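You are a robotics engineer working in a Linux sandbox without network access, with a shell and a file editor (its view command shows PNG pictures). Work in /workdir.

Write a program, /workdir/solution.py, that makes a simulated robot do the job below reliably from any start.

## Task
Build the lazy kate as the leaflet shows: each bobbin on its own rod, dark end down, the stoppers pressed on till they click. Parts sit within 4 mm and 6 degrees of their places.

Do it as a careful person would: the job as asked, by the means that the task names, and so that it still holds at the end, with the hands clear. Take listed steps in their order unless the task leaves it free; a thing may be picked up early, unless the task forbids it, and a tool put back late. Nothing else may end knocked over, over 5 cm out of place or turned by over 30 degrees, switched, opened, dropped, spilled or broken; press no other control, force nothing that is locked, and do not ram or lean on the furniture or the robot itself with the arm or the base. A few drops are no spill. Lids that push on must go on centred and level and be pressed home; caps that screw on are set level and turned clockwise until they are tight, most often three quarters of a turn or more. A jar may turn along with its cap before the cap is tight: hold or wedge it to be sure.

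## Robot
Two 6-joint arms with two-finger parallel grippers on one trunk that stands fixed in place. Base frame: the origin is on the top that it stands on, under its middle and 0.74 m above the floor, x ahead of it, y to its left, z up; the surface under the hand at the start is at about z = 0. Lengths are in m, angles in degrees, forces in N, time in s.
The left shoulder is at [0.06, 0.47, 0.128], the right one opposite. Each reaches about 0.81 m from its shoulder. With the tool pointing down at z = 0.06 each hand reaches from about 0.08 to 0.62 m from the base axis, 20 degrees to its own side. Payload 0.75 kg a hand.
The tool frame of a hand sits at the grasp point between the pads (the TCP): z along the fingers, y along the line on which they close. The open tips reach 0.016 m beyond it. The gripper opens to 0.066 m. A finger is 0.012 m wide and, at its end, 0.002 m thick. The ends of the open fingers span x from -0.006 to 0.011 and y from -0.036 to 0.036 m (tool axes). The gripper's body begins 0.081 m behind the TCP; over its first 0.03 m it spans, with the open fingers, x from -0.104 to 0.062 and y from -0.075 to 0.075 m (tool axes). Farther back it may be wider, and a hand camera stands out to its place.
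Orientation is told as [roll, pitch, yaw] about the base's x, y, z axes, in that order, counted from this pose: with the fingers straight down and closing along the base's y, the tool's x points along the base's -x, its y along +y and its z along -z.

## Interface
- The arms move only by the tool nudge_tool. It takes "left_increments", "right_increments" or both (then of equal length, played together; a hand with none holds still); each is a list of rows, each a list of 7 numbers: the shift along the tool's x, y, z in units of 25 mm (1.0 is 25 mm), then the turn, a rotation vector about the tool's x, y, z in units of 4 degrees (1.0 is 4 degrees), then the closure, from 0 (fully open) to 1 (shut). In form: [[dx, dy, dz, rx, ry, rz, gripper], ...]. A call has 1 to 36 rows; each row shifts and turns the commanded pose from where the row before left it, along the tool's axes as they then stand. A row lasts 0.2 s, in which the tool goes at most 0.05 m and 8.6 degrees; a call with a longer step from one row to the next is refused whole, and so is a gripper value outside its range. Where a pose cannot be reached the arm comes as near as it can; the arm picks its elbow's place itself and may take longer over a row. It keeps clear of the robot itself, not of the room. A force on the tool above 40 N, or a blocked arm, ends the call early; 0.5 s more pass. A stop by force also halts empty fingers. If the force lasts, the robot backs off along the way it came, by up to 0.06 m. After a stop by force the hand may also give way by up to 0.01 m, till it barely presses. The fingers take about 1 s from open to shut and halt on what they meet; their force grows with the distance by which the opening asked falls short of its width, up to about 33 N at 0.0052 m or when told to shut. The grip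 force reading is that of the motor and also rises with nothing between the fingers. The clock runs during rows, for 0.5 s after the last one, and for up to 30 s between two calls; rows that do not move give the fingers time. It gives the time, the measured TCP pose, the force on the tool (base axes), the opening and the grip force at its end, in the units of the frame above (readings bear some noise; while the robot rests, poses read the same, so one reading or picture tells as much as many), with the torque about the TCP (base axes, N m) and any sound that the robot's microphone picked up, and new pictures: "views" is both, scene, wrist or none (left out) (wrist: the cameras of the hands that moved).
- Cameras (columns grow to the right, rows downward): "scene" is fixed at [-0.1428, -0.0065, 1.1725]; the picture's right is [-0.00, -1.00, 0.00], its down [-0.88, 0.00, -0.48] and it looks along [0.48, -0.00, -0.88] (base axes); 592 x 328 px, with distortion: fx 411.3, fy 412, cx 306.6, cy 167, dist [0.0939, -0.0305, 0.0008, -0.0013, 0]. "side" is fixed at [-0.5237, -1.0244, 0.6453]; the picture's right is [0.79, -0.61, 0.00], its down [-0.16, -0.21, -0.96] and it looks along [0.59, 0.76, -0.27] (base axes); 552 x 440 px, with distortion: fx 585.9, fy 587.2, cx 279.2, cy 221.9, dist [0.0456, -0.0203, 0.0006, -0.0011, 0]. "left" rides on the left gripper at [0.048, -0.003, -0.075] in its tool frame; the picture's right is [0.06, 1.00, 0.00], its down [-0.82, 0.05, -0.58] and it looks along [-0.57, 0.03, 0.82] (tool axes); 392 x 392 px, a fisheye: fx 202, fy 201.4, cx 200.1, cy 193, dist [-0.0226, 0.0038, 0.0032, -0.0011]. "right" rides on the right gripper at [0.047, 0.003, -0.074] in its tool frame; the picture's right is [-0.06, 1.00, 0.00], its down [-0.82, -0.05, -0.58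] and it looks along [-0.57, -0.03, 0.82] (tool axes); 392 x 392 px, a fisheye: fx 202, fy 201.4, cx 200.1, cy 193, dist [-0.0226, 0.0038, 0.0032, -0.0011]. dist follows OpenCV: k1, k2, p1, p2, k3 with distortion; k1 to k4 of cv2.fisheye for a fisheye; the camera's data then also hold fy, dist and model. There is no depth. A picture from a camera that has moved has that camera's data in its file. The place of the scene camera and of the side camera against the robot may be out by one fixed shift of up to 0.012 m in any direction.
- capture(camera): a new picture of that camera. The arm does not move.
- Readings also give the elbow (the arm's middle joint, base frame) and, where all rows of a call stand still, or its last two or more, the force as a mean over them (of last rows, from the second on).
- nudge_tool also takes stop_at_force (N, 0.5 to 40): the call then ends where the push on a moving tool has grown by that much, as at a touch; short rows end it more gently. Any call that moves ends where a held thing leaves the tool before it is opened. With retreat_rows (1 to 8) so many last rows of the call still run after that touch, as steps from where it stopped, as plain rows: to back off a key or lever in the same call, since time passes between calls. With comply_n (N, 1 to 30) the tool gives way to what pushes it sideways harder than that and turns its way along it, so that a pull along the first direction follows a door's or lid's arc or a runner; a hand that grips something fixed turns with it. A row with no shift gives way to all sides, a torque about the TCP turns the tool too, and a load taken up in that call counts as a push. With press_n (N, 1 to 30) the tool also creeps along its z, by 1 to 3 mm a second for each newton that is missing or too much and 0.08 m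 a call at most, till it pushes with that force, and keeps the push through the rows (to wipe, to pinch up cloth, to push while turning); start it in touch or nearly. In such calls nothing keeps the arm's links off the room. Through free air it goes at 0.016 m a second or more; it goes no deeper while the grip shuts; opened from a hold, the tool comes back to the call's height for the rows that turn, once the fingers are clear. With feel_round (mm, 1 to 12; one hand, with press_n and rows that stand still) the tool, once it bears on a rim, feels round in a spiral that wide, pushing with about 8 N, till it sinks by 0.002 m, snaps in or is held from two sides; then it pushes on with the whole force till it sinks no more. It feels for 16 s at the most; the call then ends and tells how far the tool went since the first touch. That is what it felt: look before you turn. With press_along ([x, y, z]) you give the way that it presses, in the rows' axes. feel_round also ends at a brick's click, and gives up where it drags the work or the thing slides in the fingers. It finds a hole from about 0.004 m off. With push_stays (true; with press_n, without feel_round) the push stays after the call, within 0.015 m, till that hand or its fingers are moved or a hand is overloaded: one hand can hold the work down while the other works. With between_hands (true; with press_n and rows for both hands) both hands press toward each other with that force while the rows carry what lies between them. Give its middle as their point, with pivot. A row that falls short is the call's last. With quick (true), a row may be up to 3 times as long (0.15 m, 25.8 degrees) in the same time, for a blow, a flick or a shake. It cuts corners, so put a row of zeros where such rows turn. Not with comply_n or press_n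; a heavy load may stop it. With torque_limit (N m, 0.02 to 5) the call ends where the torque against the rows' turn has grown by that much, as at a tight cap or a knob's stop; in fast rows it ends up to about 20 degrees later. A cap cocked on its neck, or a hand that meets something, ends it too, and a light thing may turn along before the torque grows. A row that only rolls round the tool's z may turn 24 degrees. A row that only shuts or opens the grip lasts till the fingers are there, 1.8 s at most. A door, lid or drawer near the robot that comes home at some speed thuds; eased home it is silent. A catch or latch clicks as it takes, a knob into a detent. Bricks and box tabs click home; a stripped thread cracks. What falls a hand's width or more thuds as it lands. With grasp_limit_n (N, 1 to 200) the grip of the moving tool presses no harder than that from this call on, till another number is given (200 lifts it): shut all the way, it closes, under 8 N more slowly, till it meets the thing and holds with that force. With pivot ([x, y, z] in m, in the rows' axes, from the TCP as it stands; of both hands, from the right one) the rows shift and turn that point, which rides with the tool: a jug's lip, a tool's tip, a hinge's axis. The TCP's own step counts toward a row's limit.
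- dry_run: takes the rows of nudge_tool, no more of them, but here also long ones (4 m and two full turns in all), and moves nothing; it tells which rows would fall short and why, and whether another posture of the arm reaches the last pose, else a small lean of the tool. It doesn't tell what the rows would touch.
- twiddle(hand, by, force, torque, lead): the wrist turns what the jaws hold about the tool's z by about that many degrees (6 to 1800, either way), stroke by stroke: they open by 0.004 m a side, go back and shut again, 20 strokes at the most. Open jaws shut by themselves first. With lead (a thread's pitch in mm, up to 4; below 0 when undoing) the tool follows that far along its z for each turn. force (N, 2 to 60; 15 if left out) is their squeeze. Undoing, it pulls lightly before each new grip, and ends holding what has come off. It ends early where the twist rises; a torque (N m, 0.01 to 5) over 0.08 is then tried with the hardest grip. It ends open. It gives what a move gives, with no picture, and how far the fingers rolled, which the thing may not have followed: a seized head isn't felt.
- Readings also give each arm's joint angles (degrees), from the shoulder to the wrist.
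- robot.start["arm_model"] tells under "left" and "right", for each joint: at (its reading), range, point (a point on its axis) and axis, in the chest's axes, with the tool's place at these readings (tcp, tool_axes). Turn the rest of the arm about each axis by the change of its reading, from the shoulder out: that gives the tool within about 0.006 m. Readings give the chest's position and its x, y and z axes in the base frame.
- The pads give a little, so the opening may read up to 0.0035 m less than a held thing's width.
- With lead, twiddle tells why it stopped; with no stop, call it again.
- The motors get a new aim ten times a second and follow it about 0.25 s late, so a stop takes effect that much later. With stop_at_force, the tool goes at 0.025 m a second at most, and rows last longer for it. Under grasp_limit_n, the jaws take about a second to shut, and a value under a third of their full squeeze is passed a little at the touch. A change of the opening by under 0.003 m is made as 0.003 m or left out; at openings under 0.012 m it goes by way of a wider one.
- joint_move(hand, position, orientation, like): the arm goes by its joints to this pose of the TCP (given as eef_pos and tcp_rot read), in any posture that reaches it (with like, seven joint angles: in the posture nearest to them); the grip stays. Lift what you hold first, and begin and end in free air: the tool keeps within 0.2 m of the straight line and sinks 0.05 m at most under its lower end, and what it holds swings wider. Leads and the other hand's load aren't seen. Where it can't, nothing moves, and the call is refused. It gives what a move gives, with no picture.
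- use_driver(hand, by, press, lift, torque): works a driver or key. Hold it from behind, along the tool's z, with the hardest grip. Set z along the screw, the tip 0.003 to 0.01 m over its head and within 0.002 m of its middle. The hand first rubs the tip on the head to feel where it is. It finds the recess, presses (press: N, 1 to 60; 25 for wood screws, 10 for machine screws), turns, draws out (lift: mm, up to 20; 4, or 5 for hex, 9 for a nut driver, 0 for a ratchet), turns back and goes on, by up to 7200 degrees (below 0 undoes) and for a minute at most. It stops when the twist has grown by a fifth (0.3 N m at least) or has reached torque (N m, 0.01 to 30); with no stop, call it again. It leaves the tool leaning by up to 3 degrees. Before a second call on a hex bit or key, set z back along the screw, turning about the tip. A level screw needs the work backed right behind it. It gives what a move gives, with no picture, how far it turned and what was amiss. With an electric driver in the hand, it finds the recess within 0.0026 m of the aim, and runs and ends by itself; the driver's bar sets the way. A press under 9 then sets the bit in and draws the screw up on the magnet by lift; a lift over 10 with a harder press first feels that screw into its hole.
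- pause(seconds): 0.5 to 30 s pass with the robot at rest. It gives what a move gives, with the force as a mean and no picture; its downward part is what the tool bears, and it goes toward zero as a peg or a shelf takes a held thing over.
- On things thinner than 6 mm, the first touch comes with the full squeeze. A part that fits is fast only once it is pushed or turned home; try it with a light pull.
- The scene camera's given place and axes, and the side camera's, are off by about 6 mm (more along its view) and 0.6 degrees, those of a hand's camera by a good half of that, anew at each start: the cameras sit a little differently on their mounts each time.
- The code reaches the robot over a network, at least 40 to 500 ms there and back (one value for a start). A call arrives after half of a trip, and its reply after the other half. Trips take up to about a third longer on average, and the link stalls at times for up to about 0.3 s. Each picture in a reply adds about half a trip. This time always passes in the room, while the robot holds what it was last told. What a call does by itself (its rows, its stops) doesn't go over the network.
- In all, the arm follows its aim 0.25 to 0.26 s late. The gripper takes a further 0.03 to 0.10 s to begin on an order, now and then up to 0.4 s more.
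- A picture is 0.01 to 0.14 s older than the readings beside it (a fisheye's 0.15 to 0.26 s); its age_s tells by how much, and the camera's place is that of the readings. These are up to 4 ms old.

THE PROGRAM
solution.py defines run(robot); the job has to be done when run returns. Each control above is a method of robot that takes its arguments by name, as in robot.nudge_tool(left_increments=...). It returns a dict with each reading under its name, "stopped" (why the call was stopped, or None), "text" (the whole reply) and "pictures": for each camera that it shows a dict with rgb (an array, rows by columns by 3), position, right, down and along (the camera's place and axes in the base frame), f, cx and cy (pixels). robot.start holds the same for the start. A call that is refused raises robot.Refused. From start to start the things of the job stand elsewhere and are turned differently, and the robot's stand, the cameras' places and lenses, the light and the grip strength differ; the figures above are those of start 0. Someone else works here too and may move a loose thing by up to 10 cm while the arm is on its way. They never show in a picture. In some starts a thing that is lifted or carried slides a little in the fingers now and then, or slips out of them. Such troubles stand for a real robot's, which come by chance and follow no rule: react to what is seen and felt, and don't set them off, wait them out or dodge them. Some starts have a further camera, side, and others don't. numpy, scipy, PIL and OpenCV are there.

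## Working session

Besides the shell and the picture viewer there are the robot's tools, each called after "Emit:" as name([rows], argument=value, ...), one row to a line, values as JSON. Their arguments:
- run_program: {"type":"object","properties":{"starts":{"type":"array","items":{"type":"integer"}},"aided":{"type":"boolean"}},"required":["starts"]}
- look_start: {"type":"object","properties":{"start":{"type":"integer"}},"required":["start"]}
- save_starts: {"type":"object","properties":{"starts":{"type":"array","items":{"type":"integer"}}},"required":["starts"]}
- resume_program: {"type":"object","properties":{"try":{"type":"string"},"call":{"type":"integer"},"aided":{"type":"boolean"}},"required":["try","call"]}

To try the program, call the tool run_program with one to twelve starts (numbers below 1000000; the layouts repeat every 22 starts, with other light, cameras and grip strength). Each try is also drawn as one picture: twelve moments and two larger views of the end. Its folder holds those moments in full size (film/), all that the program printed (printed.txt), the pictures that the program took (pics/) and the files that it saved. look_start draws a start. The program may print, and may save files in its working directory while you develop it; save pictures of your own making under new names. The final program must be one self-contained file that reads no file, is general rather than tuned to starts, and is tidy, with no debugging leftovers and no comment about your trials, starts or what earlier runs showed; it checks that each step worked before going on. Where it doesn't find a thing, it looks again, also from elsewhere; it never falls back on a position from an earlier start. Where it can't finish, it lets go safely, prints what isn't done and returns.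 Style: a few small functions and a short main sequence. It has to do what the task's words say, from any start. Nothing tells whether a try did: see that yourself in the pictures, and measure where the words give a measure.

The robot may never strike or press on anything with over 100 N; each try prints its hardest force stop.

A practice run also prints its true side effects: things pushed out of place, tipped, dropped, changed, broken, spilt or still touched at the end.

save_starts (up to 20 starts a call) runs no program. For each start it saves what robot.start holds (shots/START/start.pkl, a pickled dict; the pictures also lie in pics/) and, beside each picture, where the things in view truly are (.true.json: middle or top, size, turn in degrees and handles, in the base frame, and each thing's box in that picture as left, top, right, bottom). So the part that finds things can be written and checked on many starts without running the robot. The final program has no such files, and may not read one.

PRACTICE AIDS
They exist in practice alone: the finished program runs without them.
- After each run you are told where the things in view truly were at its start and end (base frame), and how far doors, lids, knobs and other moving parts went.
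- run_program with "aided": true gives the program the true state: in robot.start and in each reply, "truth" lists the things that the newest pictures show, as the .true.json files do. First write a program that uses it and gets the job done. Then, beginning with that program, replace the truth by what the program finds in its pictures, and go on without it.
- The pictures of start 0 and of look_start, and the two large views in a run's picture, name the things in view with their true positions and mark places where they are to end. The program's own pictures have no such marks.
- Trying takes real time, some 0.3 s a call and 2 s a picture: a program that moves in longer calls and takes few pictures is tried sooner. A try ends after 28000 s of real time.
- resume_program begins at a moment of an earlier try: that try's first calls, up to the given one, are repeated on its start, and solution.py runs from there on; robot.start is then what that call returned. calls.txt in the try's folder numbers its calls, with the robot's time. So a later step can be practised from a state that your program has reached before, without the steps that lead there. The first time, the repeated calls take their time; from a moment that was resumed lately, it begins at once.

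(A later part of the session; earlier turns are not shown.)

Emit:
run_program(starts=[220,221,224,226,228,230,232,233,234,237,239,241])

```text
start 220: the program ran to its end; ended at 1386 s after 638 calls; force stops 0; side effects: none; picture: runs/035_start220/film.png
truly, at the start (base frame, m): steel rod middle [0.365, 0.205, 0.088], turned -90.0 degrees; felt brake pad middle [0.275, 0.19, 0.021], turned -90.0 degrees; spinning bobbin middle [0.391, -0.256, 0.059], turned 178.0 degrees; steel rod middle [0.365, 0.26, 0.088], turned -90.0 degrees; felt brake pad middle [0.275, 0.258, 0.021], turned -90.0 degrees; spinning bobbin middle [0.233, -0.207, 0.059], turned 131.0 degrees; steel rod middle [0.365, 0.315, 0.088], turned -90.0 degrees; felt brake pad middle [0.275, 0.326, 0.021], turned -90.0 degrees; spinning bobbin middle [0.433, -0.123, 0.059], turned -177.0 degrees; wooden stopper middle [0.103, 0.077, 0.013], turned -178.0 degrees; wooden stopper middle [0.238, -0.106, 0.022], turned -93.0 degrees; wooden stopper middle [0.17, 0.029, 0.013], turned 54.0 degrees; yellow t-shirt middle [0.324, 0.684, 0.039], its own corners (two of the hem, then the upper outer ends) [[0.265, 0.678, 0.006], [0.306, 0.683, 0.005], [0.361, 0.586, 0.005], [0.278, 0.76, 0.005]], the middle of its top edge [0.417, 0.677, 0.005], 20% lying open; napkin basket middle [0.32, -0.61, 0.025], turned -90.0 degrees; shirt basket middle [0.32, 0.682, 0.025], turned -90.0 degrees; snap tube middle [0.67, 0.27, 0.182], turned 106.0 degrees
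truly, at the end (base frame, m): steel rod middle [0.325, -0.065, 0.092], turned -170.0 degrees; felt brake pad middle [0.326, -0.065, 0.043], turned -90.0 degrees; spinning bobbin middle [0.326, 0.104, 0.097], turned -30.0 degrees; steel rod middle [0.325, 0.02, 0.092], turned 177.0 degrees; felt brake pad middle [0.326, 0.019, 0.043], turned -102.0 degrees; spinning bobbin middle [0.325, 0.02, 0.097], turned -151.0 degrees; steel rod middle [0.325, 0.105, 0.092], turned 147.0 degrees; felt brake pad middle [0.326, 0.104, 0.043], turned 33.0 degrees; spinning bobbin middle [0.325, -0.064, 0.097], turned -153.0 degrees; wooden stopper middle [0.325, 0.105, 0.168], turned 120.0 degrees; wooden stopper middle [0.325, 0.02, 0.168], turned -102.0 degrees; wooden stopper middle [0.325, -0.065, 0.168], turned 34.0 degrees; napkin basket middle [0.32, -0.61, 0.025], turned -90.0 degrees; yellow t-shirt middle [0.324, 0.684, 0.039], its own corners (two of the hem, then the upper outer ends) [[0.265, 0.678, 0.006], [0.306, 0.683, 0.005], [0.361, 0.586, 0.005], [0.278, 0.76, 0.005]], the middle of its top edge [0.417, 0.677, 0.005], 20% lying open; shirt basket middle [0.32, 0.682, 0.025], turned -90.0 degrees; lazy kate board middle [0.325, 0.02, 0.016], turned -90.0 degrees
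truly, parts that move: label printer lid turns from 0 (shut) to 100 (open) degrees: -0 at the start, -0 to -0 on the way, -0 at the end
The lazy kate is built.

start 221: the program ran to its end; ended at 1345 s after 638 calls; force stops 0; side effects: none; picture: runs/035_start221/film.png
truly, at the start (base frame, m): steel rod middle [0.365, 0.255, 0.088], turned -90.0 degrees; felt brake pad middle [0.275, 0.24, 0.021], turned -90.0 degrees; spinning bobbin middle [0.336, -0.258, 0.059], turned 51.0 degrees; steel rod middle [0.365, 0.31, 0.088], turned -90.0 degrees; felt brake pad middle [0.275, 0.308, 0.021], turned -90.0 degrees; spinning bobbin middle [0.223, -0.082, 0.059], turned 11.0 degrees; steel rod middle [0.365, 0.365, 0.088], turned -90.0 degrees; felt brake pad middle [0.275, 0.376, 0.021], turned -90.0 degrees; spinning bobbin middle [0.421, -0.085, 0.059], turned 88.0 degrees; wooden stopper middle [0.134, 0.159, 0.013], turned 68.0 degrees; wooden stopper middle [0.146, 0.035, 0.013], turned -14.0 degrees; wooden stopper middle [0.3, -0.106, 0.022], turned 107.0 degrees; napkin basket middle [0.32, -0.56, 0.025], turned -90.0 degrees; leaflet middle [0.52, 0.07, 0.473], turned -91.0 degrees; lazy kate base middle [0.325, 0.07, 0.024], turned -90.0 degrees; lazy kate board middle [0.325, 0.07, 0.016], turned -90.0 degrees
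truly, at the end (base frame, m): steel rod middle [0.325, -0.015, 0.092], turned 166.0 degrees; felt brake pad middle [0.325, -0.016, 0.043], turned -78.0 degrees; spinning bobbin middle [0.325, 0.154, 0.097], turned 90.0 degrees; steel rod middle [0.325, 0.07, 0.092], turned 179.0 degrees; felt brake pad middle [0.326, 0.07, 0.043], turned -103.0 degrees; spinning bobbin middle [0.326, 0.07, 0.097], turned 59.0 degrees; steel rod middle [0.325, 0.155, 0.092], turned 153.0 degrees; felt brake pad middle [0.326, 0.155, 0.043], turned 32.0 degrees; spinning bobbin middle [0.325, -0.015, 0.097], turned 143.0 degrees; wooden stopper middle [0.325, -0.015, 0.168], turned 38.0 degrees; wooden stopper middle [0.325, 0.07, 0.168], turned -44.0 degrees; wooden stopper middle [0.325, 0.155, 0.168], turned 25.0 degrees; napkin basket middle [0.32, -0.56, 0.025], turned -90.0 degrees; lazy kate board middle [0.325, 0.07, 0.016], turned -90.0 degrees; lazy kate base middle [0.325, 0.07, 0.024], turned -90.0 degrees; yellow t-shirt middle [0.324, 0.734, 0.039], its own corners (two of the hem, then the upper outer ends) [[0.265, 0.728, 0.006], [0.306, 0.733, 0.005], [0.361, 0.636, 0.005], [0.278, 0.81, 0.005]], the middle of its top edge [0.417, 0.727, 0.005], 20% lying open
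truly, parts that move: label printer lid turns from 0 (shut) to 100 (open) degrees: -0 at the start, -0 to -0 on the way, -0 at the end
Trying again, as things are not as they were by the felt pad.
The lazy kate is built.

start 224: the program ran to its end; ended at 1444 s after 626 calls; force stops 0; side effects: none; picture: runs/035_start224/film.png
truly, at the start (base frame, m): steel rod middle [0.365, 0.255, 0.088], turned -90.0 degrees; felt brake pad middle [0.275, 0.24, 0.021], turned -90.0 degrees; spinning bobbin middle [0.321, -0.258, 0.059], turned -91.0 degrees; steel rod middle [0.365, 0.31, 0.088], turned -90.0 degrees; felt brake pad middle [0.275, 0.308, 0.021], turned -90.0 degrees; spinning bobbin middle [0.141, -0.155, 0.05], turned -164.0 degrees; steel rod middle [0.365, 0.365, 0.088], turned -90.0 degrees; felt brake pad middle [0.275, 0.376, 0.021], turned -90.0 degrees; spinning bobbin middle [0.411, -0.131, 0.059], turned -172.0 degrees; wooden stopper middle [0.162, 0.148, 0.013], turned -19.0 degrees; wooden stopper middle [0.214, -0.05, 0.022], turned 59.0 degrees; wooden stopper middle [0.135, -0.068, 0.013], turned -111.0 degrees; napkin basket middle [0.32, -0.56, 0.025], turned -90.0 degrees; leaflet middle [0.528, 0.05, 0.473], turned -92.0 degrees; yellow t-shirt middle [0.324, 0.734, 0.039], its own corners (two of the hem, then the upper outer ends) [[0.265, 0.728, 0.006], [0.306, 0.733, 0.005], [0.361, 0.636, 0.005], [0.278, 0.81, 0.005]], the middle of its top edge [0.417, 0.727, 0.005], 20% lying open
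truly, at the end (base frame, m): steel rod middle [0.325, -0.015, 0.092], turned 179.0 degrees; felt brake pad middle [0.325, 0.07, 0.043], turned -81.0 degrees; spinning bobbin middle [0.325, 0.156, 0.097], turned -93.0 degrees; steel rod middle [0.325, 0.07, 0.092], turned -113.0 degrees; felt brake pad middle [0.326, 0.156, 0.043], turned 149.0 degrees; spinning bobbin middle [0.325, 0.071, 0.097], turned -67.0 degrees; steel rod middle [0.325, 0.155, 0.092], turned -102.0 degrees; felt brake pad middle [0.325, -0.015, 0.043], turned 41.0 degrees; spinning bobbin middle [0.324, -0.015, 0.097], turned -135.0 degrees; wooden stopper middle [0.325, -0.015, 0.168], turned -40.0 degrees; wooden stopper middle [0.325, 0.07, 0.168], turned 58.0 degrees; wooden stopper middle [0.325, 0.155, 0.168], turned -51.0 degrees; napkin basket middle [0.32, -0.56, 0.025], turned -90.0 degrees; lazy kate base middle [0.325, 0.07, 0.024], turned -90.0 degrees; lazy kate board middle [0.325, 0.07, 0.016], turned -90.0 degrees; leaflet middle [0.528, 0.05, 0.473], turned -92.0 degrees
truly, parts that move: label printer lid turns from 0 (shut) to 100 (open) degrees: -0 at the start, -0 to -0 on the way, -0 at the end
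The lazy kate is built.

start 226: the program ran to its end; ended at 1343 s after 669 calls; force stops 0; side effects: none; picture: runs/035_start226/film.png
truly, at the start (base frame, m): steel rod middle [0.365, 0.205, 0.088], turned -90.0 degrees; felt brake pad middle [0.275, 0.19, 0.021], turned -90.0 degrees; spinning bobbin middle [0.332, -0.373, 0.05], turned -143.0 degrees; steel rod middle [0.365, 0.26, 0.088], turned -90.0 degrees; felt brake pad middle [0.275, 0.258, 0.021], turned -90.0 degrees; spinning bobbin middle [0.233, -0.177, 0.059], turned -41.0 degrees; steel rod middle [0.365, 0.315, 0.088], turned -90.0 degrees; felt brake pad middle [0.275, 0.326, 0.021], turned -90.0 degrees; spinning bobbin middle [0.386, -0.19, 0.059], turned 61.0 degrees; wooden stopper middle [0.214, 0.105, 0.022], turned 121.0 degrees; wooden stopper middle [0.092, -0.069, 0.013], turned -154.0 degrees; wooden stopper middle [0.157, -0.006, 0.013], turned 8.0 degrees; napkin basket middle [0.32, -0.61, 0.025], turned -90.0 degrees; yellow t-shirt middle [0.324, 0.684, 0.039], its own corners (two of the hem, then the upper outer ends) [[0.265, 0.678, 0.006], [0.306, 0.683, 0.005], [0.361, 0.586, 0.005], [0.278, 0.76, 0.005]], the middle of its top edge [0.417, 0.677, 0.005], 20% lying open; shirt basket middle [0.32, 0.682, 0.025], turned -90.0 degrees
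truly, at the end (base frame, m): steel rod middle [0.325, -0.065, 0.092], turned -173.0 degrees; felt brake pad middle [0.325, -0.065, 0.043], turned -101.0 degrees; spinning bobbin middle [0.325, 0.105, 0.097], turned -165.0 degrees; steel rod middle [0.325, 0.02, 0.092], turned -140.0 degrees; felt brake pad middle [0.325, 0.02, 0.043], turned -102.0 degrees; spinning bobbin middle [0.325, 0.021, 0.097], turned 31.0 degrees; steel rod middle [0.325, 0.105, 0.092], turned 159.0 degrees; felt brake pad middle [0.325, 0.104, 0.043], turned 33.0 degrees; spinning bobbin middle [0.325, -0.064, 0.097], turned 145.0 degrees; wooden stopper middle [0.325, -0.065, 0.168], turned 124.0 degrees; wooden stopper middle [0.325, 0.105, 0.168], turned -121.0 degrees; wooden stopper middle [0.325, 0.02, 0.168], turned 29.0 degrees; napkin basket middle [0.32, -0.61, 0.025], turned -90.0 degrees; yellow t-shirt middle [0.324, 0.684, 0.039], its own corners (two of the hem, then the upper outer ends) [[0.265, 0.678, 0.006], [0.306, 0.683, 0.005], [0.361, 0.586, 0.005], [0.278, 0.76, 0.005]], the middle of its top edge [0.417, 0.677, 0.005], 20% lying open; shirt basket middle [0.32, 0.682, 0.025], turned -90.0 degrees; lazy kate board middle [0.325, 0.02, 0.016], turned -90.0 degrees
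truly, parts that move: label printer lid turns from 0 (shut) to 100 (open) degrees: -0 at the start, -0 to -0 on the way, -0 at the end
Trying again, as the right arm was stopped: stopped in row 15 (right hand): the held thing left the tool; the commanded pose is now the measured one.
Trying again, as the stopper is not where it should be.
The lazy kate is built.

start 228: the program ran to its end; ended at 1374 s after 674 calls; force stops 0; side effects: none; picture: runs/035_start228/film.png
truly, at the start (base frame, m): steel rod middle [0.365, 0.255, 0.088], turned -90.0 degrees; felt brake pad middle [0.275, 0.24, 0.021], turned -90.0 degrees; spinning bobbin middle [0.37, -0.253, 0.059], turned -74.0 degrees; steel rod middle [0.365, 0.31, 0.088], turned -90.0 degrees; felt brake pad middle [0.275, 0.308, 0.021], turned -90.0 degrees; spinning bobbin middle [0.283, -0.122, 0.059], turned 2.0 degrees; steel rod middle [0.365, 0.365, 0.088], turned -90.0 degrees; felt brake pad middle [0.275, 0.376, 0.021], turned -90.0 degrees; spinning bobbin middle [0.425, -0.003, 0.059], turned -43.0 degrees; wooden stopper middle [0.23, 0.138, 0.022], turned 96.0 degrees; wooden stopper middle [0.142, 0.088, 0.013], turned -171.0 degrees; wooden stopper middle [0.22, -0.024, 0.022], turned -104.0 degrees; napkin basket middle [0.32, -0.56, 0.025], turned -90.0 degrees; leaflet middle [0.526, 0.069, 0.473], turned -91.0 degrees; snap tube middle [0.67, 0.32, 0.182], turned 106.0 degrees; lazy kate base middle [0.325, 0.07, 0.024], turned -90.0 degrees
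truly, at the end (base frame, m): steel rod middle [0.325, -0.015, 0.092], turned 179.0 degrees; felt brake pad middle [0.326, -0.015, 0.043], turned -106.0 degrees; spinning bobbin middle [0.326, 0.155, 0.097], turned 42.0 degrees; steel rod middle [0.325, 0.07, 0.092], turned 177.0 degrees; felt brake pad middle [0.325, 0.071, 0.043], turned -103.0 degrees; spinning bobbin middle [0.325, 0.07, 0.097], turned 47.0 degrees; steel rod middle [0.325, 0.155, 0.092], turned 165.0 degrees; felt brake pad middle [0.326, 0.155, 0.043], turned 33.0 degrees; spinning bobbin middle [0.324, -0.015, 0.097], turned 126.0 degrees; wooden stopper middle [0.325, 0.155, 0.168], turned 55.0 degrees; wooden stopper middle [0.325, 0.07, 0.168], turned 162.0 degrees; wooden stopper middle [0.325, -0.015, 0.168], turned -95.0 degrees; napkin basket middle [0.32, -0.56, 0.025], turned -90.0 degrees; lazy kate board middle [0.325, 0.07, 0.016], turned -90.0 degrees; lazy kate base middle [0.325, 0.07, 0.024], turned -90.0 degrees; snap tube middle [0.67, 0.32, 0.182], turned 106.0 degrees
truly, parts that move: label printer lid turns from 0 (shut) to 100 (open) degrees: -0 at the start, -0 to -0 on the way, -0 at the end
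The lazy kate is built.

start 230: the program ran to its end; ended at 1374 s after 650 calls; force stops 0; side effects: none; picture: runs/035_start230/film.png
truly, at the start (base frame, m): steel rod middle [0.365, 0.255, 0.088], turned -90.0 degrees; felt brake pad middle [0.275, 0.24, 0.021], turned -90.0 degrees; spinning bobbin middle [0.383, -0.299, 0.054], turned 124.0 degrees; steel rod middle [0.365, 0.31, 0.088], turned -90.0 degrees; felt brake pad middle [0.275, 0.308, 0.021], turned -90.0 degrees; spinning bobbin middle [0.229, -0.13, 0.059], turned 70.0 degrees; steel rod middle [0.365, 0.365, 0.088], turned -90.0 degrees; felt brake pad middle [0.275, 0.376, 0.021], turned -90.0 degrees; spinning bobbin middle [0.471, -0.012, 0.054], turned 8.0 degrees; wooden stopper middle [0.151, 0.136, 0.012], turned -156.0 degrees; wooden stopper middle [0.118, 0.048, 0.013], turned -155.0 degrees; wooden stopper middle [0.245, -0.049, 0.022], turned -81.0 degrees; napkin basket middle [0.32, -0.56, 0.025], turned -90.0 degrees; yellow t-shirt middle [0.324, 0.734, 0.039], its own corners (two of the hem, then the upper outer ends) [[0.265, 0.728, 0.006], [0.306, 0.733, 0.005], [0.361, 0.636, 0.005], [0.278, 0.81, 0.005]], the middle of its top edge [0.417, 0.727, 0.005], 20% lying open; shirt basket middle [0.32, 0.732, 0.025], turned -90.0 degrees; snap tube middle [0.77, 0.515, 0.326], turned -153.0 degrees
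truly, at the end (base frame, m): steel rod middle [0.325, -0.015, 0.092], turned -143.0 degrees; felt brake pad middle [0.325, -0.016, 0.043], turned -102.0 degrees; spinning bobbin middle [0.326, 0.154, 0.097], turned -56.0 degrees; steel rod middle [0.325, 0.07, 0.092], turned 159.0 degrees; felt brake pad middle [0.325, 0.07, 0.043], turned -104.0 degrees; spinning bobbin middle [0.324, 0.069, 0.097], turned 122.0 degrees; steel rod middle [0.325, 0.155, 0.092], turned -43.0 degrees; felt brake pad middle [0.326, 0.155, 0.043], turned 32.0 degrees; spinning bobbin middle [0.326, -0.014, 0.097], turned 0.0 degrees; wooden stopper middle [0.325, 0.155, 0.168], turned -128.0 degrees; wooden stopper middle [0.325, 0.07, 0.168], turned -135.0 degrees; wooden stopper middle [0.325, -0.015, 0.168], turned -102.0 degrees; napkin basket middle [0.32, -0.56, 0.025], turned -90.0 degrees; lazy kate board middle [0.325, 0.07, 0.016], turned -90.0 degrees; lazy kate base middle [0.325, 0.07, 0.024], turned -90.0 degrees; yellow t-shirt middle [0.324, 0.734, 0.039], its own corners (two of the hem, then the upper outer ends) [[0.265, 0.728, 0.006], [0.306, 0.733, 0.005], [0.361, 0.636, 0.005], [0.278, 0.81, 0.005]], the middle of its top edge [0.417, 0.727, 0.005], 20% lying open
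The lazy kate is built.

start 232: the program ran to its end; ended at 1444 s after 665 calls; force stops 0; side effects: none; picture: runs/035_start232/film.png
truly, at the start (base frame, m): steel rod middle [0.365, 0.255, 0.088], turned -90.0 degrees; felt brake pad middle [0.275, 0.24, 0.021], turned -90.0 degrees; spinning bobbin middle [0.447, -0.295, 0.054], turned -140.0 degrees; steel rod middle [0.365, 0.31, 0.088], turned -90.0 degrees; felt brake pad middle [0.275, 0.308, 0.021], turned -90.0 degrees; spinning bobbin middle [0.234, -0.132, 0.059], turned 1.0 degrees; steel rod middle [0.365, 0.365, 0.088], turned -90.0 degrees; felt brake pad middle [0.275, 0.376, 0.021], turned -90.0 degrees; spinning bobbin middle [0.401, -0.151, 0.059], turned -171.0 degrees; wooden stopper middle [0.14, 0.141, 0.013], turned 84.0 degrees; wooden stopper middle [0.152, 0.028, 0.013], turned -80.0 degrees; wooden stopper middle [0.249, 0.086, 0.022], turned -161.0 degrees; napkin basket middle [0.32, -0.56, 0.025], turned -90.0 degrees; leaflet middle [0.529, 0.08, 0.473], turned -90.0 degrees; lazy kate base middle [0.325, 0.07, 0.024], turned -90.0 degrees; lazy kate board middle [0.325, 0.07, 0.016], turned -90.0 degrees
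truly, at the end (base frame, m): steel rod middle [0.325, -0.015, 0.092], turned 179.0 degrees; felt brake pad middle [0.325, -0.015, 0.043], turned -83.0 degrees; spinning bobbin middle [0.325, 0.154, 0.097], turned -75.0 degrees; steel rod middle [0.325, 0.07, 0.092], turned 179.0 degrees; felt brake pad middle [0.326, 0.07, 0.043], turned -101.0 degrees; spinning bobbin middle [0.326, 0.069, 0.097], turned 56.0 degrees; steel rod middle [0.325, 0.155, 0.092], turned -132.0 degrees; felt brake pad middle [0.326, 0.155, 0.043], turned 32.0 degrees; spinning bobbin middle [0.326, -0.015, 0.097], turned -157.0 degrees; wooden stopper middle [0.325, -0.015, 0.168], turned 65.0 degrees; wooden stopper middle [0.325, 0.07, 0.168], turned -104.0 degrees; wooden stopper middle [0.325, 0.155, 0.168], turned 169.0 degrees; napkin basket middle [0.32, -0.56, 0.025], turned -90.0 degrees; lazy kate board middle [0.325, 0.07, 0.016], turned -90.0 degrees; lazy kate base middle [0.325, 0.07, 0.024], turned -90.0 degrees; yellow t-shirt middle [0.324, 0.734, 0.039], its own corners (two of the hem, then the upper outer ends) [[0.265, 0.728, 0.006], [0.306, 0.733, 0.005], [0.361, 0.636, 0.005], [0.278, 0.81, 0.005]], the middle of its top edge [0.417, 0.727, 0.005], 20% lying open
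truly, parts that move: label printer lid turns from 0 (shut) to 100 (open) degrees: -0 at the start, -0 to -0 on the way, -0 at the end; ball winder spindle turns from 0 (shut) to 360 (open) degrees: 0 at the start, 0 to 0 on the way, 0 at the end
The lazy kate is built.

start 233: the program ran to its end; ended at 1392 s after 617 calls; force stops 0; side effects: none; picture: runs/035_start233/film.png
truly, at the start (base frame, m): steel rod middle [0.365, 0.255, 0.088], turned -90.0 degrees; felt brake pad middle [0.275, 0.24, 0.021], turned -90.0 degrees; spinning bobbin middle [0.357, -0.255, 0.059], turned -132.0 degrees; steel rod middle [0.365, 0.31, 0.088], turned -90.0 degrees; felt brake pad middle [0.275, 0.308, 0.021], turned -90.0 degrees; spinning bobbin middle [0.12, -0.083, 0.05], turned 161.0 degrees; steel rod middle [0.365, 0.365, 0.088], turned -90.0 degrees; felt brake pad middle [0.275, 0.376, 0.021], turned -90.0 degrees; spinning bobbin middle [0.451, -0.142, 0.058], turned -113.0 degrees; wooden stopper middle [0.087, 0.114, 0.013], turned 90.0 degrees; wooden stopper middle [0.191, 0.016, 0.013], turned -89.0 degrees; wooden stopper middle [0.126, 0.027, 0.013], turned 136.0 degrees; napkin basket middle [0.32, -0.56, 0.025], turned -90.0 degrees; yellow t-shirt middle [0.324, 0.734, 0.039], its own corners (two of the hem, then the upper outer ends) [[0.265, 0.728, 0.006], [0.306, 0.733, 0.005], [0.361, 0.636, 0.005], [0.278, 0.81, 0.005]], the middle of its top edge [0.417, 0.727, 0.005], 20% lying open; shirt basket middle [0.32, 0.732, 0.025], turned -90.0 degrees
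truly, at the end (base frame, m): steel rod middle [0.325, -0.015, 0.092], turned -141.0 degrees; felt brake pad middle [0.326, 0.07, 0.043], turned -80.0 degrees; spinning bobbin middle [0.325, 0.154, 0.097], turned -5.0 degrees; steel rod middle [0.325, 0.07, 0.092], turned -110.0 degrees; felt brake pad middle [0.326, 0.155, 0.043], turned -101.0 degrees; spinning bobbin middle [0.326, 0.071, 0.097], turned -101.0 degrees; steel rod middle [0.325, 0.155, 0.092], turned -45.0 degrees; felt brake pad middle [0.326, -0.015, 0.043], turned 32.0 degrees; spinning bobbin middle [0.325, -0.014, 0.097], turned -98.0 degrees; wooden stopper middle [0.325, -0.015, 0.168], turned 10.0 degrees; wooden stopper middle [0.325, 0.155, 0.168], turned -119.0 degrees; wooden stopper middle [0.325, 0.07, 0.168], turned 157.0 degrees; napkin basket middle [0.32, -0.56, 0.025], turned -90.0 degrees; lazy kate board middle [0.325, 0.07, 0.016], turned -90.0 degrees; lazy kate base middle [0.325, 0.07, 0.024], turned -90.0 degrees; yellow t-shirt middle [0.324, 0.734, 0.039], its own corners (two of the hem, then the upper outer ends) [[0.265, 0.728, 0.006], [0.306, 0.733, 0.005], [0.361, 0.636, 0.005], [0.278, 0.81, 0.005]], the middle of its top edge [0.417, 0.727, 0.005], 20% lying open
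truly, parts that move: label printer lid turns from 0 (shut) to 100 (open) degrees: -0 at the start, -0 to -0 on the way, -0 at the end
The lazy kate is built.

start 234: the program ran to its end; ended at 1197 s after 621 calls; force stops 0; side effects: none; picture: runs/035_start234/film.png
truly, at the start (base frame, m): steel rod middle [0.365, 0.255, 0.088], turned -90.0 degrees; felt brake pad middle [0.275, 0.24, 0.021], turned -90.0 degrees; spinning bobbin middle [0.399, -0.224, 0.059], turned 35.0 degrees; steel rod middle [0.365, 0.31, 0.088], turned -90.0 degrees; felt brake pad middle [0.275, 0.308, 0.021], turned -90.0 degrees; spinning bobbin middle [0.282, -0.105, 0.059], turned 79.0 degrees; steel rod middle [0.365, 0.365, 0.088], turned -90.0 degrees; felt brake pad middle [0.275, 0.376, 0.021], turned -90.0 degrees; spinning bobbin middle [0.432, -0.102, 0.059], turned -117.0 degrees; wooden stopper middle [0.152, 0.118, 0.013], turned -120.0 degrees; wooden stopper middle [0.14, 0.021, 0.013], turned -17.0 degrees; wooden stopper middle [0.216, -0.042, 0.022], turned -156.0 degrees; napkin basket middle [0.32, -0.56, 0.025], turned -90.0 degrees; leaflet middle [0.527, 0.065, 0.473], turned -88.0 degrees; lazy kate base middle [0.325, 0.07, 0.024], turned -90.0 degrees; lazy kate board middle [0.325, 0.07, 0.016], turned -90.0 degrees
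truly, at the end (base frame, m): steel rod middle [0.325, -0.015, 0.092], turned -143.0 degrees; felt brake pad middle [0.324, -0.015, 0.043], turned -101.0 degrees; spinning bobbin middle [0.325, 0.154, 0.097], turned 81.0 degrees; steel rod middle [0.325, 0.07, 0.092], turned 180.0 degrees; felt brake pad middle [0.325, 0.071, 0.043], turned -103.0 degrees; spinning bobbin middle [0.326, 0.07, 0.097], turned 112.0 degrees; steel rod middle [0.325, 0.155, 0.092], turned -132.0 degrees; felt brake pad middle [0.325, 0.154, 0.043], turned 31.0 degrees; spinning bobbin middle [0.324, -0.015, 0.097], turned -98.0 degrees; wooden stopper middle [0.325, -0.015, 0.168], turned -140.0 degrees; wooden stopper middle [0.325, 0.07, 0.168], turned -47.0 degrees; wooden stopper middle [0.325, 0.155, 0.168], turned -147.0 degrees; napkin basket middle [0.32, -0.56, 0.025], turned -90.0 degrees; lazy kate board middle [0.325, 0.07, 0.016], turned -90.0 degrees; lazy kate base middle [0.325, 0.07, 0.024], turned -90.0 degrees; yellow t-shirt middle [0.324, 0.734, 0.039], its own corners (two of the hem, then the upper outer ends) [[0.265, 0.728, 0.006], [0.306, 0.733, 0.005], [0.361, 0.636, 0.005], [0.278, 0.81, 0.005]], the middle of its top edge [0.417, 0.727, 0.005], 20% lying open
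truly, parts that move: label printer lid turns from 0 (shut) to 100 (open) degrees: -0 at the start, -0 to -0 on the way, -0 at the end
The lazy kate is built.

start 237: the program ran to its end; ended at 1355 s after 667 calls; force stops 0; side effects: none; picture: runs/035_start237/film.png
truly, at the start (base frame, m): steel rod middle [0.365, 0.255, 0.088], turned -90.0 degrees; felt brake pad middle [0.275, 0.24, 0.021], turned -90.0 degrees; spinning bobbin middle [0.384, -0.305, 0.05], turned 104.0 degrees; steel rod middle [0.365, 0.31, 0.088], turned -90.0 degrees; felt brake pad middle [0.275, 0.308, 0.021], turned -90.0 degrees; spinning bobbin middle [0.245, -0.159, 0.059], turned -45.0 degrees; steel rod middle [0.365, 0.365, 0.088], turned -90.0 degrees; felt brake pad middle [0.275, 0.376, 0.021], turned -90.0 degrees; spinning bobbin middle [0.437, -0.025, 0.059], turned 153.0 degrees; wooden stopper middle [0.23, 0.147, 0.022], turned 75.0 degrees; wooden stopper middle [0.156, 0.094, 0.013], turned 92.0 degrees; wooden stopper middle [0.231, -0.05, 0.022], turned 67.0 degrees; napkin basket middle [0.32, -0.56, 0.025], turned -90.0 degrees; leaflet middle [0.525, 0.07, 0.473], turned -90.0 degrees; lazy kate base middle [0.325, 0.07, 0.024], turned -90.0 degrees; lazy kate board middle [0.325, 0.07, 0.016], turned -90.0 degrees
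truly, at the end (base frame, m): steel rod middle [0.325, -0.015, 0.092], turned -140.0 degrees; felt brake pad middle [0.325, -0.015, 0.043], turned 32.0 degrees; spinning bobbin middle [0.326, 0.154, 0.097], turned 169.0 degrees; steel rod middle [0.325, 0.07, 0.092], turned 180.0 degrees; felt brake pad middle [0.325, 0.07, 0.043], turned -102.0 degrees; spinning bobbin middle [0.326, 0.07, 0.097], turned 25.0 degrees; steel rod middle [0.325, 0.155, 0.092], turned -41.0 degrees; felt brake pad middle [0.326, 0.154, 0.043], turned 32.0 degrees; spinning bobbin middle [0.325, -0.014, 0.097], turned 155.0 degrees; wooden stopper middle [0.325, 0.07, 0.168], turned 82.0 degrees; wooden stopper middle [0.325, -0.015, 0.168], turned 73.0 degrees; wooden stopper middle [0.325, 0.155, 0.168], turned 66.0 degrees; napkin basket middle [0.32, -0.56, 0.025], turned -90.0 degrees; lazy kate board middle [0.325, 0.07, 0.016], turned -90.0 degrees; lazy kate base middle [0.325, 0.07, 0.024], turned -90.0 degrees; leaflet middle [0.525, 0.07, 0.473], turned -90.0 degrees
truly, parts that move: label printer lid turns from 0 (shut) to 100 (open) degrees: -0 at the start, -0 to -0 on the way, -0 at the end
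Trying again, as things are not as they were by the felt pad.
The lazy kate is built.

start 239: the program ran to its end; ended at 1259 s after 626 calls; force stops 0; side effects: none; picture: runs/035_start239/film.png
truly, at the start (base frame, m): steel rod middle [0.365, 0.205, 0.088], turned -90.0 degrees; felt brake pad middle [0.275, 0.19, 0.021], turned -90.0 degrees; spinning bobbin middle [0.405, -0.261, 0.059], turned 93.0 degrees; steel rod middle [0.365, 0.26, 0.088], turned -90.0 degrees; felt brake pad middle [0.275, 0.258, 0.021], turned -90.0 degrees; spinning bobbin middle [0.211, -0.17, 0.059], turned 126.0 degrees; steel rod middle [0.365, 0.315, 0.088], turned -90.0 degrees; felt brake pad middle [0.275, 0.326, 0.021], turned -90.0 degrees; spinning bobbin middle [0.418, -0.061, 0.059], turned -177.0 degrees; wooden stopper middle [0.247, 0.105, 0.022], turned -76.0 degrees; wooden stopper middle [0.122, -0.078, 0.013], turned 150.0 degrees; wooden stopper middle [0.097, 0.019, 0.013], turned -128.0 degrees; napkin basket middle [0.32, -0.61, 0.025], turned -90.0 degrees; leaflet middle [0.536, 0.01, 0.473], turned -90.0 degrees; lazy kate base middle [0.325, 0.02, 0.024], turned -90.0 degrees; lazy kate board middle [0.325, 0.02, 0.016], turned -90.0 degrees
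truly, at the end (base frame, m): steel rod middle [0.325, -0.065, 0.092], turned -173.0 degrees; felt brake pad middle [0.325, -0.065, 0.043], turned -101.0 degrees; spinning bobbin middle [0.325, 0.105, 0.097], turned 120.0 degrees; steel rod middle [0.325, 0.02, 0.092], turned 177.0 degrees; felt brake pad middle [0.325, 0.02, 0.043], turned -104.0 degrees; spinning bobbin middle [0.325, 0.02, 0.097], turned -162.0 degrees; steel rod middle [0.326, 0.105, 0.092], turned -101.0 degrees; felt brake pad middle [0.327, 0.105, 0.043], turned 32.0 degrees; spinning bobbin middle [0.326, -0.064, 0.097], turned 119.0 degrees; wooden stopper middle [0.325, -0.065, 0.168], turned -55.0 degrees; wooden stopper middle [0.325, 0.02, 0.168], turned -149.0 degrees; wooden stopper middle [0.326, 0.105, 0.168], turned 161.0 degrees; napkin basket middle [0.32, -0.61, 0.025], turned -90.0 degrees; yellow t-shirt middle [0.324, 0.684, 0.039], its own corners (two of the hem, then the upper outer ends) [[0.265, 0.678, 0.006], [0.306, 0.683, 0.005], [0.361, 0.586, 0.005], [0.278, 0.76, 0.005]], the middle of its top edge [0.417, 0.677, 0.005], 20% lying open; shirt basket middle [0.32, 0.682, 0.025], turned -90.0 degrees; lazy kate board middle [0.325, 0.02, 0.016], turned -90.0 degrees
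The lazy kate is built.

start 241: the program ran to its end; ended at 1296 s after 623 calls; force stops 0; side effects: none; picture: runs/035_start241/film.png
truly, at the start (base frame, m): steel rod middle [0.365, 0.255, 0.088], turned -90.0 degrees; felt brake pad middle [0.275, 0.24, 0.021], turned -90.0 degrees; spinning bobbin middle [0.433, -0.3, 0.05], turned 100.0 degrees; steel rod middle [0.365, 0.31, 0.088], turned -90.0 degrees; felt brake pad middle [0.275, 0.308, 0.021], turned -90.0 degrees; spinning bobbin middle [0.225, -0.107, 0.059], turned -132.0 degrees; steel rod middle [0.365, 0.365, 0.088], turned -90.0 degrees; felt brake pad middle [0.275, 0.376, 0.021], turned -90.0 degrees; spinning bobbin middle [0.425, -0.054, 0.059], turned 95.0 degrees; wooden stopper middle [0.168, 0.126, 0.013], turned -163.0 degrees; wooden stopper middle [0.144, 0.06, 0.013], turned 110.0 degrees; wooden stopper middle [0.247, 0.054, 0.022], turned 93.0 degrees; napkin basket middle [0.32, -0.56, 0.025], turned -90.0 degrees; lazy kate board middle [0.325, 0.07, 0.016], turned -90.0 degrees; lazy kate base middle [0.325, 0.07, 0.024], turned -90.0 degrees; leaflet middle [0.523, 0.053, 0.473], turned -92.0 degrees
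truly, at the end (base frame, m): steel rod middle [0.325, -0.015, 0.092], turned -140.0 degrees; felt brake pad middle [0.325, -0.015, 0.043], turned -101.0 degrees; spinning bobbin middle [0.325, 0.155, 0.097], turned -11.0 degrees; steel rod middle [0.325, 0.07, 0.092], turned 180.0 degrees; felt brake pad middle [0.326, 0.071, 0.043], turned -102.0 degrees; spinning bobbin middle [0.325, 0.071, 0.097], turned -73.0 degrees; steel rod middle [0.325, 0.155, 0.092], turned -109.0 degrees; felt brake pad middle [0.326, 0.155, 0.043], turned 33.0 degrees; spinning bobbin middle [0.325, -0.014, 0.097], turned 105.0 degrees; wooden stopper middle [0.325, -0.015, 0.168], turned 174.0 degrees; wooden stopper middle [0.325, 0.07, 0.168], turned 78.0 degrees; wooden stopper middle [0.325, 0.155, 0.168], turned 83.0 degrees; napkin basket middle [0.32, -0.56, 0.025], turned -90.0 degrees; lazy kate board middle [0.325, 0.07, 0.016], turned -90.0 degrees; lazy kate base middle [0.325, 0.07, 0.024], turned -90.0 degrees; yellow t-shirt middle [0.324, 0.734, 0.039], its own corners (two of the hem, then the upper outer ends) [[0.265, 0.728, 0.006], [0.306, 0.733, 0.005], [0.361, 0.636, 0.005], [0.278, 0.81, 0.005]], the middle of its top edge [0.417, 0.727, 0.005], 20% lying open
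truly, parts that move: label printer lid turns from 0 (shut) to 100 (open) degrees: -0 at the start, -0 to -0 on the way, -0 at the end; ball winder spindle turns from 0 (shut) to 360 (open) degrees: 0 at the start, 0 to 0 on the way, 0 at the end
The lazy kate is built.
```

```bash
cd /workdir; cmp solution.py kate_035.py && echo "solution = kate_035"
python3 - <<'E'
import cv2,glob,numpy as np
ims=[]
for d in sorted(glob.glob('/workdir/runs/035_*')):
    f=sorted(glob.glob(d+'/pics/*_left.png'))[-1]; im=cv2.imread(f)[60:320,60:360][::-1,::-1].copy()
    im=cv2.resize(im,None,fx=1.3,fy=1.3,interpolation=cv2.INTER_CUBIC); cv2.putText(im,d[-3:],(3,16),0,.6,(0,255,255),2); ims.append(im)
cv2.imwrite('/workdir/v/a.jpg',np.vstack([np.hstack(ims[i:i+4]) for i in (0,4,8)]))
E
for s in 221 226 237; do echo $s $(grep pause runs/035_start$s/calls.txt | awk '{printf "%s@%s ",$1,$2}'); done
```

```text
solution = kate_035
221 6@15.7 7@17.9 145@327.6 148@332.7 637@1342.8 638@1344.9
226 4@10.2 5@12.3 372@764.1 373@766.2 570@1140.0 573@1145.1 668@1340.9 669@1343.0
237 6@15.6 7@17.8 146@311.1 149@316.1 666@1352.9 667@1355.0
```

View /workdir/v/a.jpg

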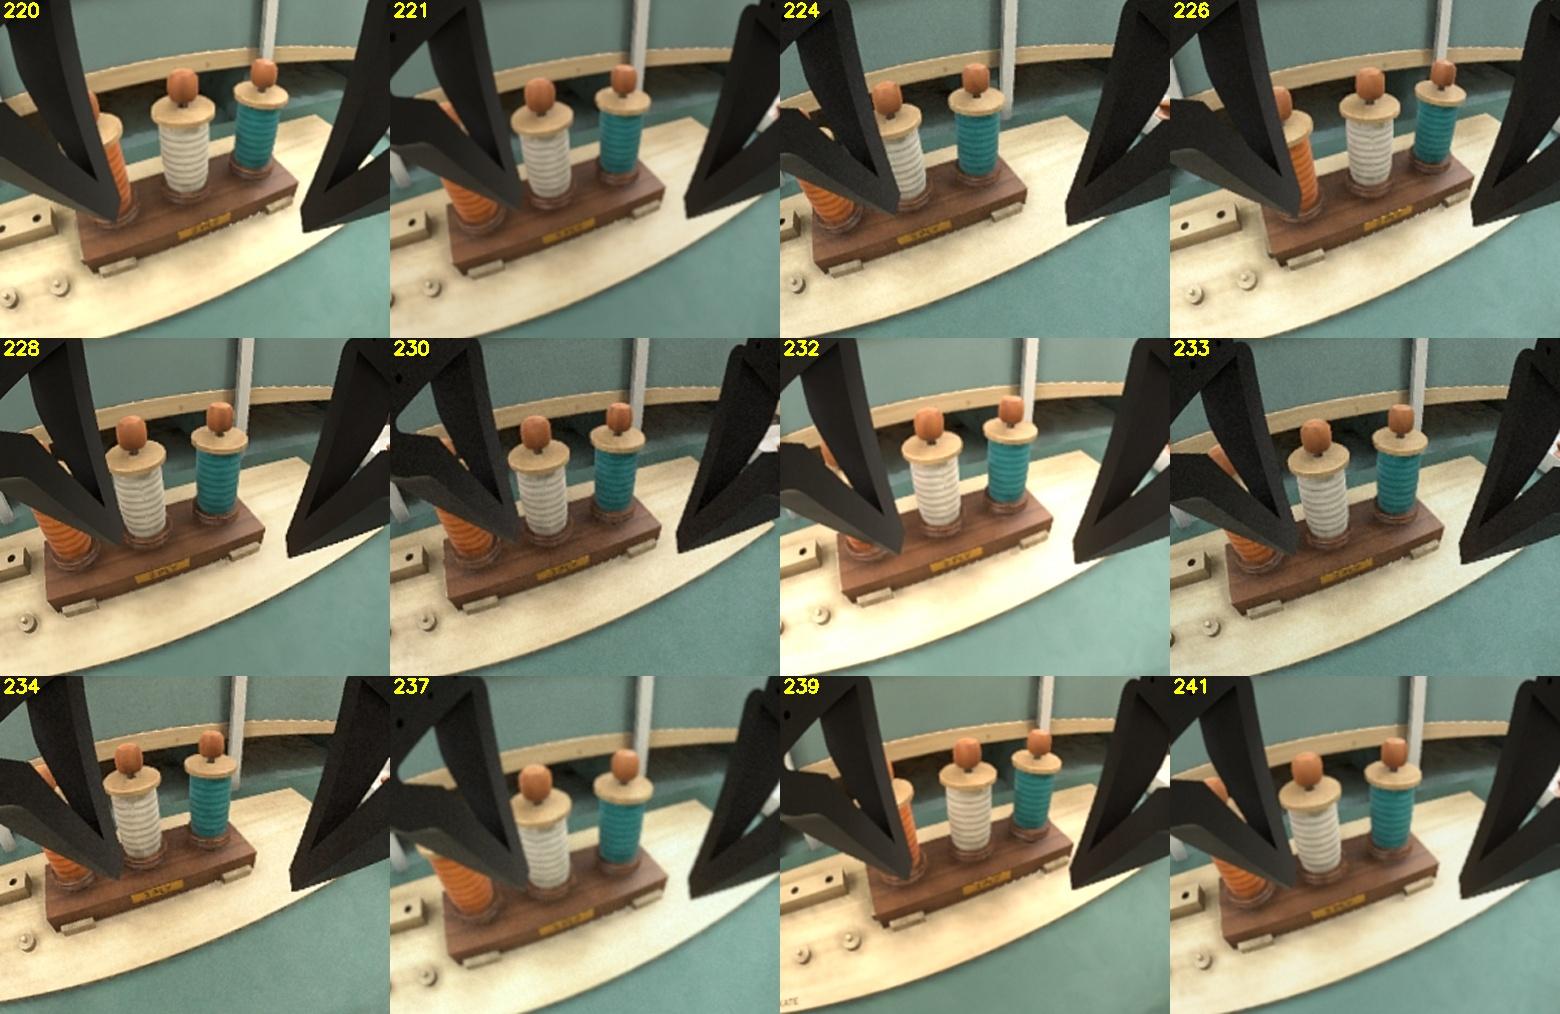

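View /workdir/runs/035_start226/film.png

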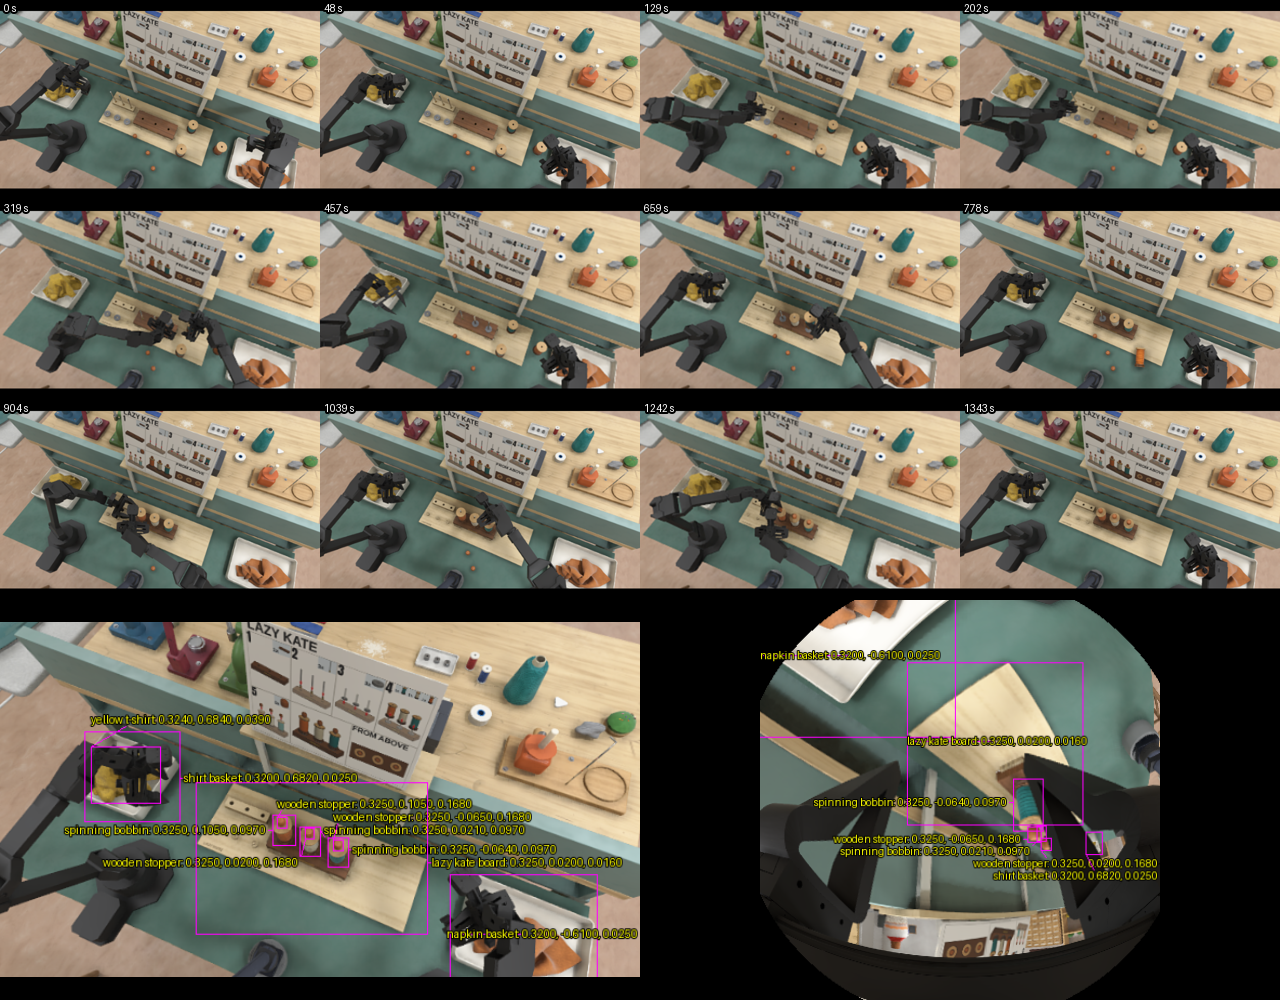

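```bash
cd /workdir && cmp solution.py kate_035.py && echo same && python3 -m py_compile solution.py && echo compiles && grep -nE "open\(|pickle|truth|imread|imwrite|np\.load|np\.save" solution.py | head; wc -l solution.py; ls -d */035_start* 035_start* 2>/dev/null
```

```text
same
compiles
1537 solution.py
runs/035_start220
runs/035_start221
runs/035_start224
runs/035_start226
runs/035_start228
runs/035_start230
runs/035_start232
runs/035_start233
runs/035_start234
runs/035_start237
runs/035_start239
runs/035_start241
```

```bash
cd /workdir && for d in $(find . -maxdepth 3 -type d -name '035_start*' | sort); do echo "== $d"; tail -n 12 $d/printed.txt | cut -c1-220; done
```

```text
== ./runs/035_start220
The lazy kate is built.
== ./runs/035_start221
Trying again, as things are not as they were by the felt pad.
The lazy kate is built.
== ./runs/035_start224
The lazy kate is built.
== ./runs/035_start226
Trying again, as the right arm was stopped: stopped in row 15 (right hand): the held thing left the tool; the commanded pose is now the measured one.
Trying again, as the stopper is not where it should be.
The lazy kate is built.
== ./runs/035_start228
The lazy kate is built.
== ./runs/035_start230
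The lazy kate is built.
== ./runs/035_start232
The lazy kate is built.
== ./runs/035_start233
The lazy kate is built.
== ./runs/035_start234
The lazy kate is built.
== ./runs/035_start237
Trying again, as things are not as they were by the felt pad.
The lazy kate is built.
== ./runs/035_start239
The lazy kate is built.
== ./runs/035_start241
The lazy kate is built.
```

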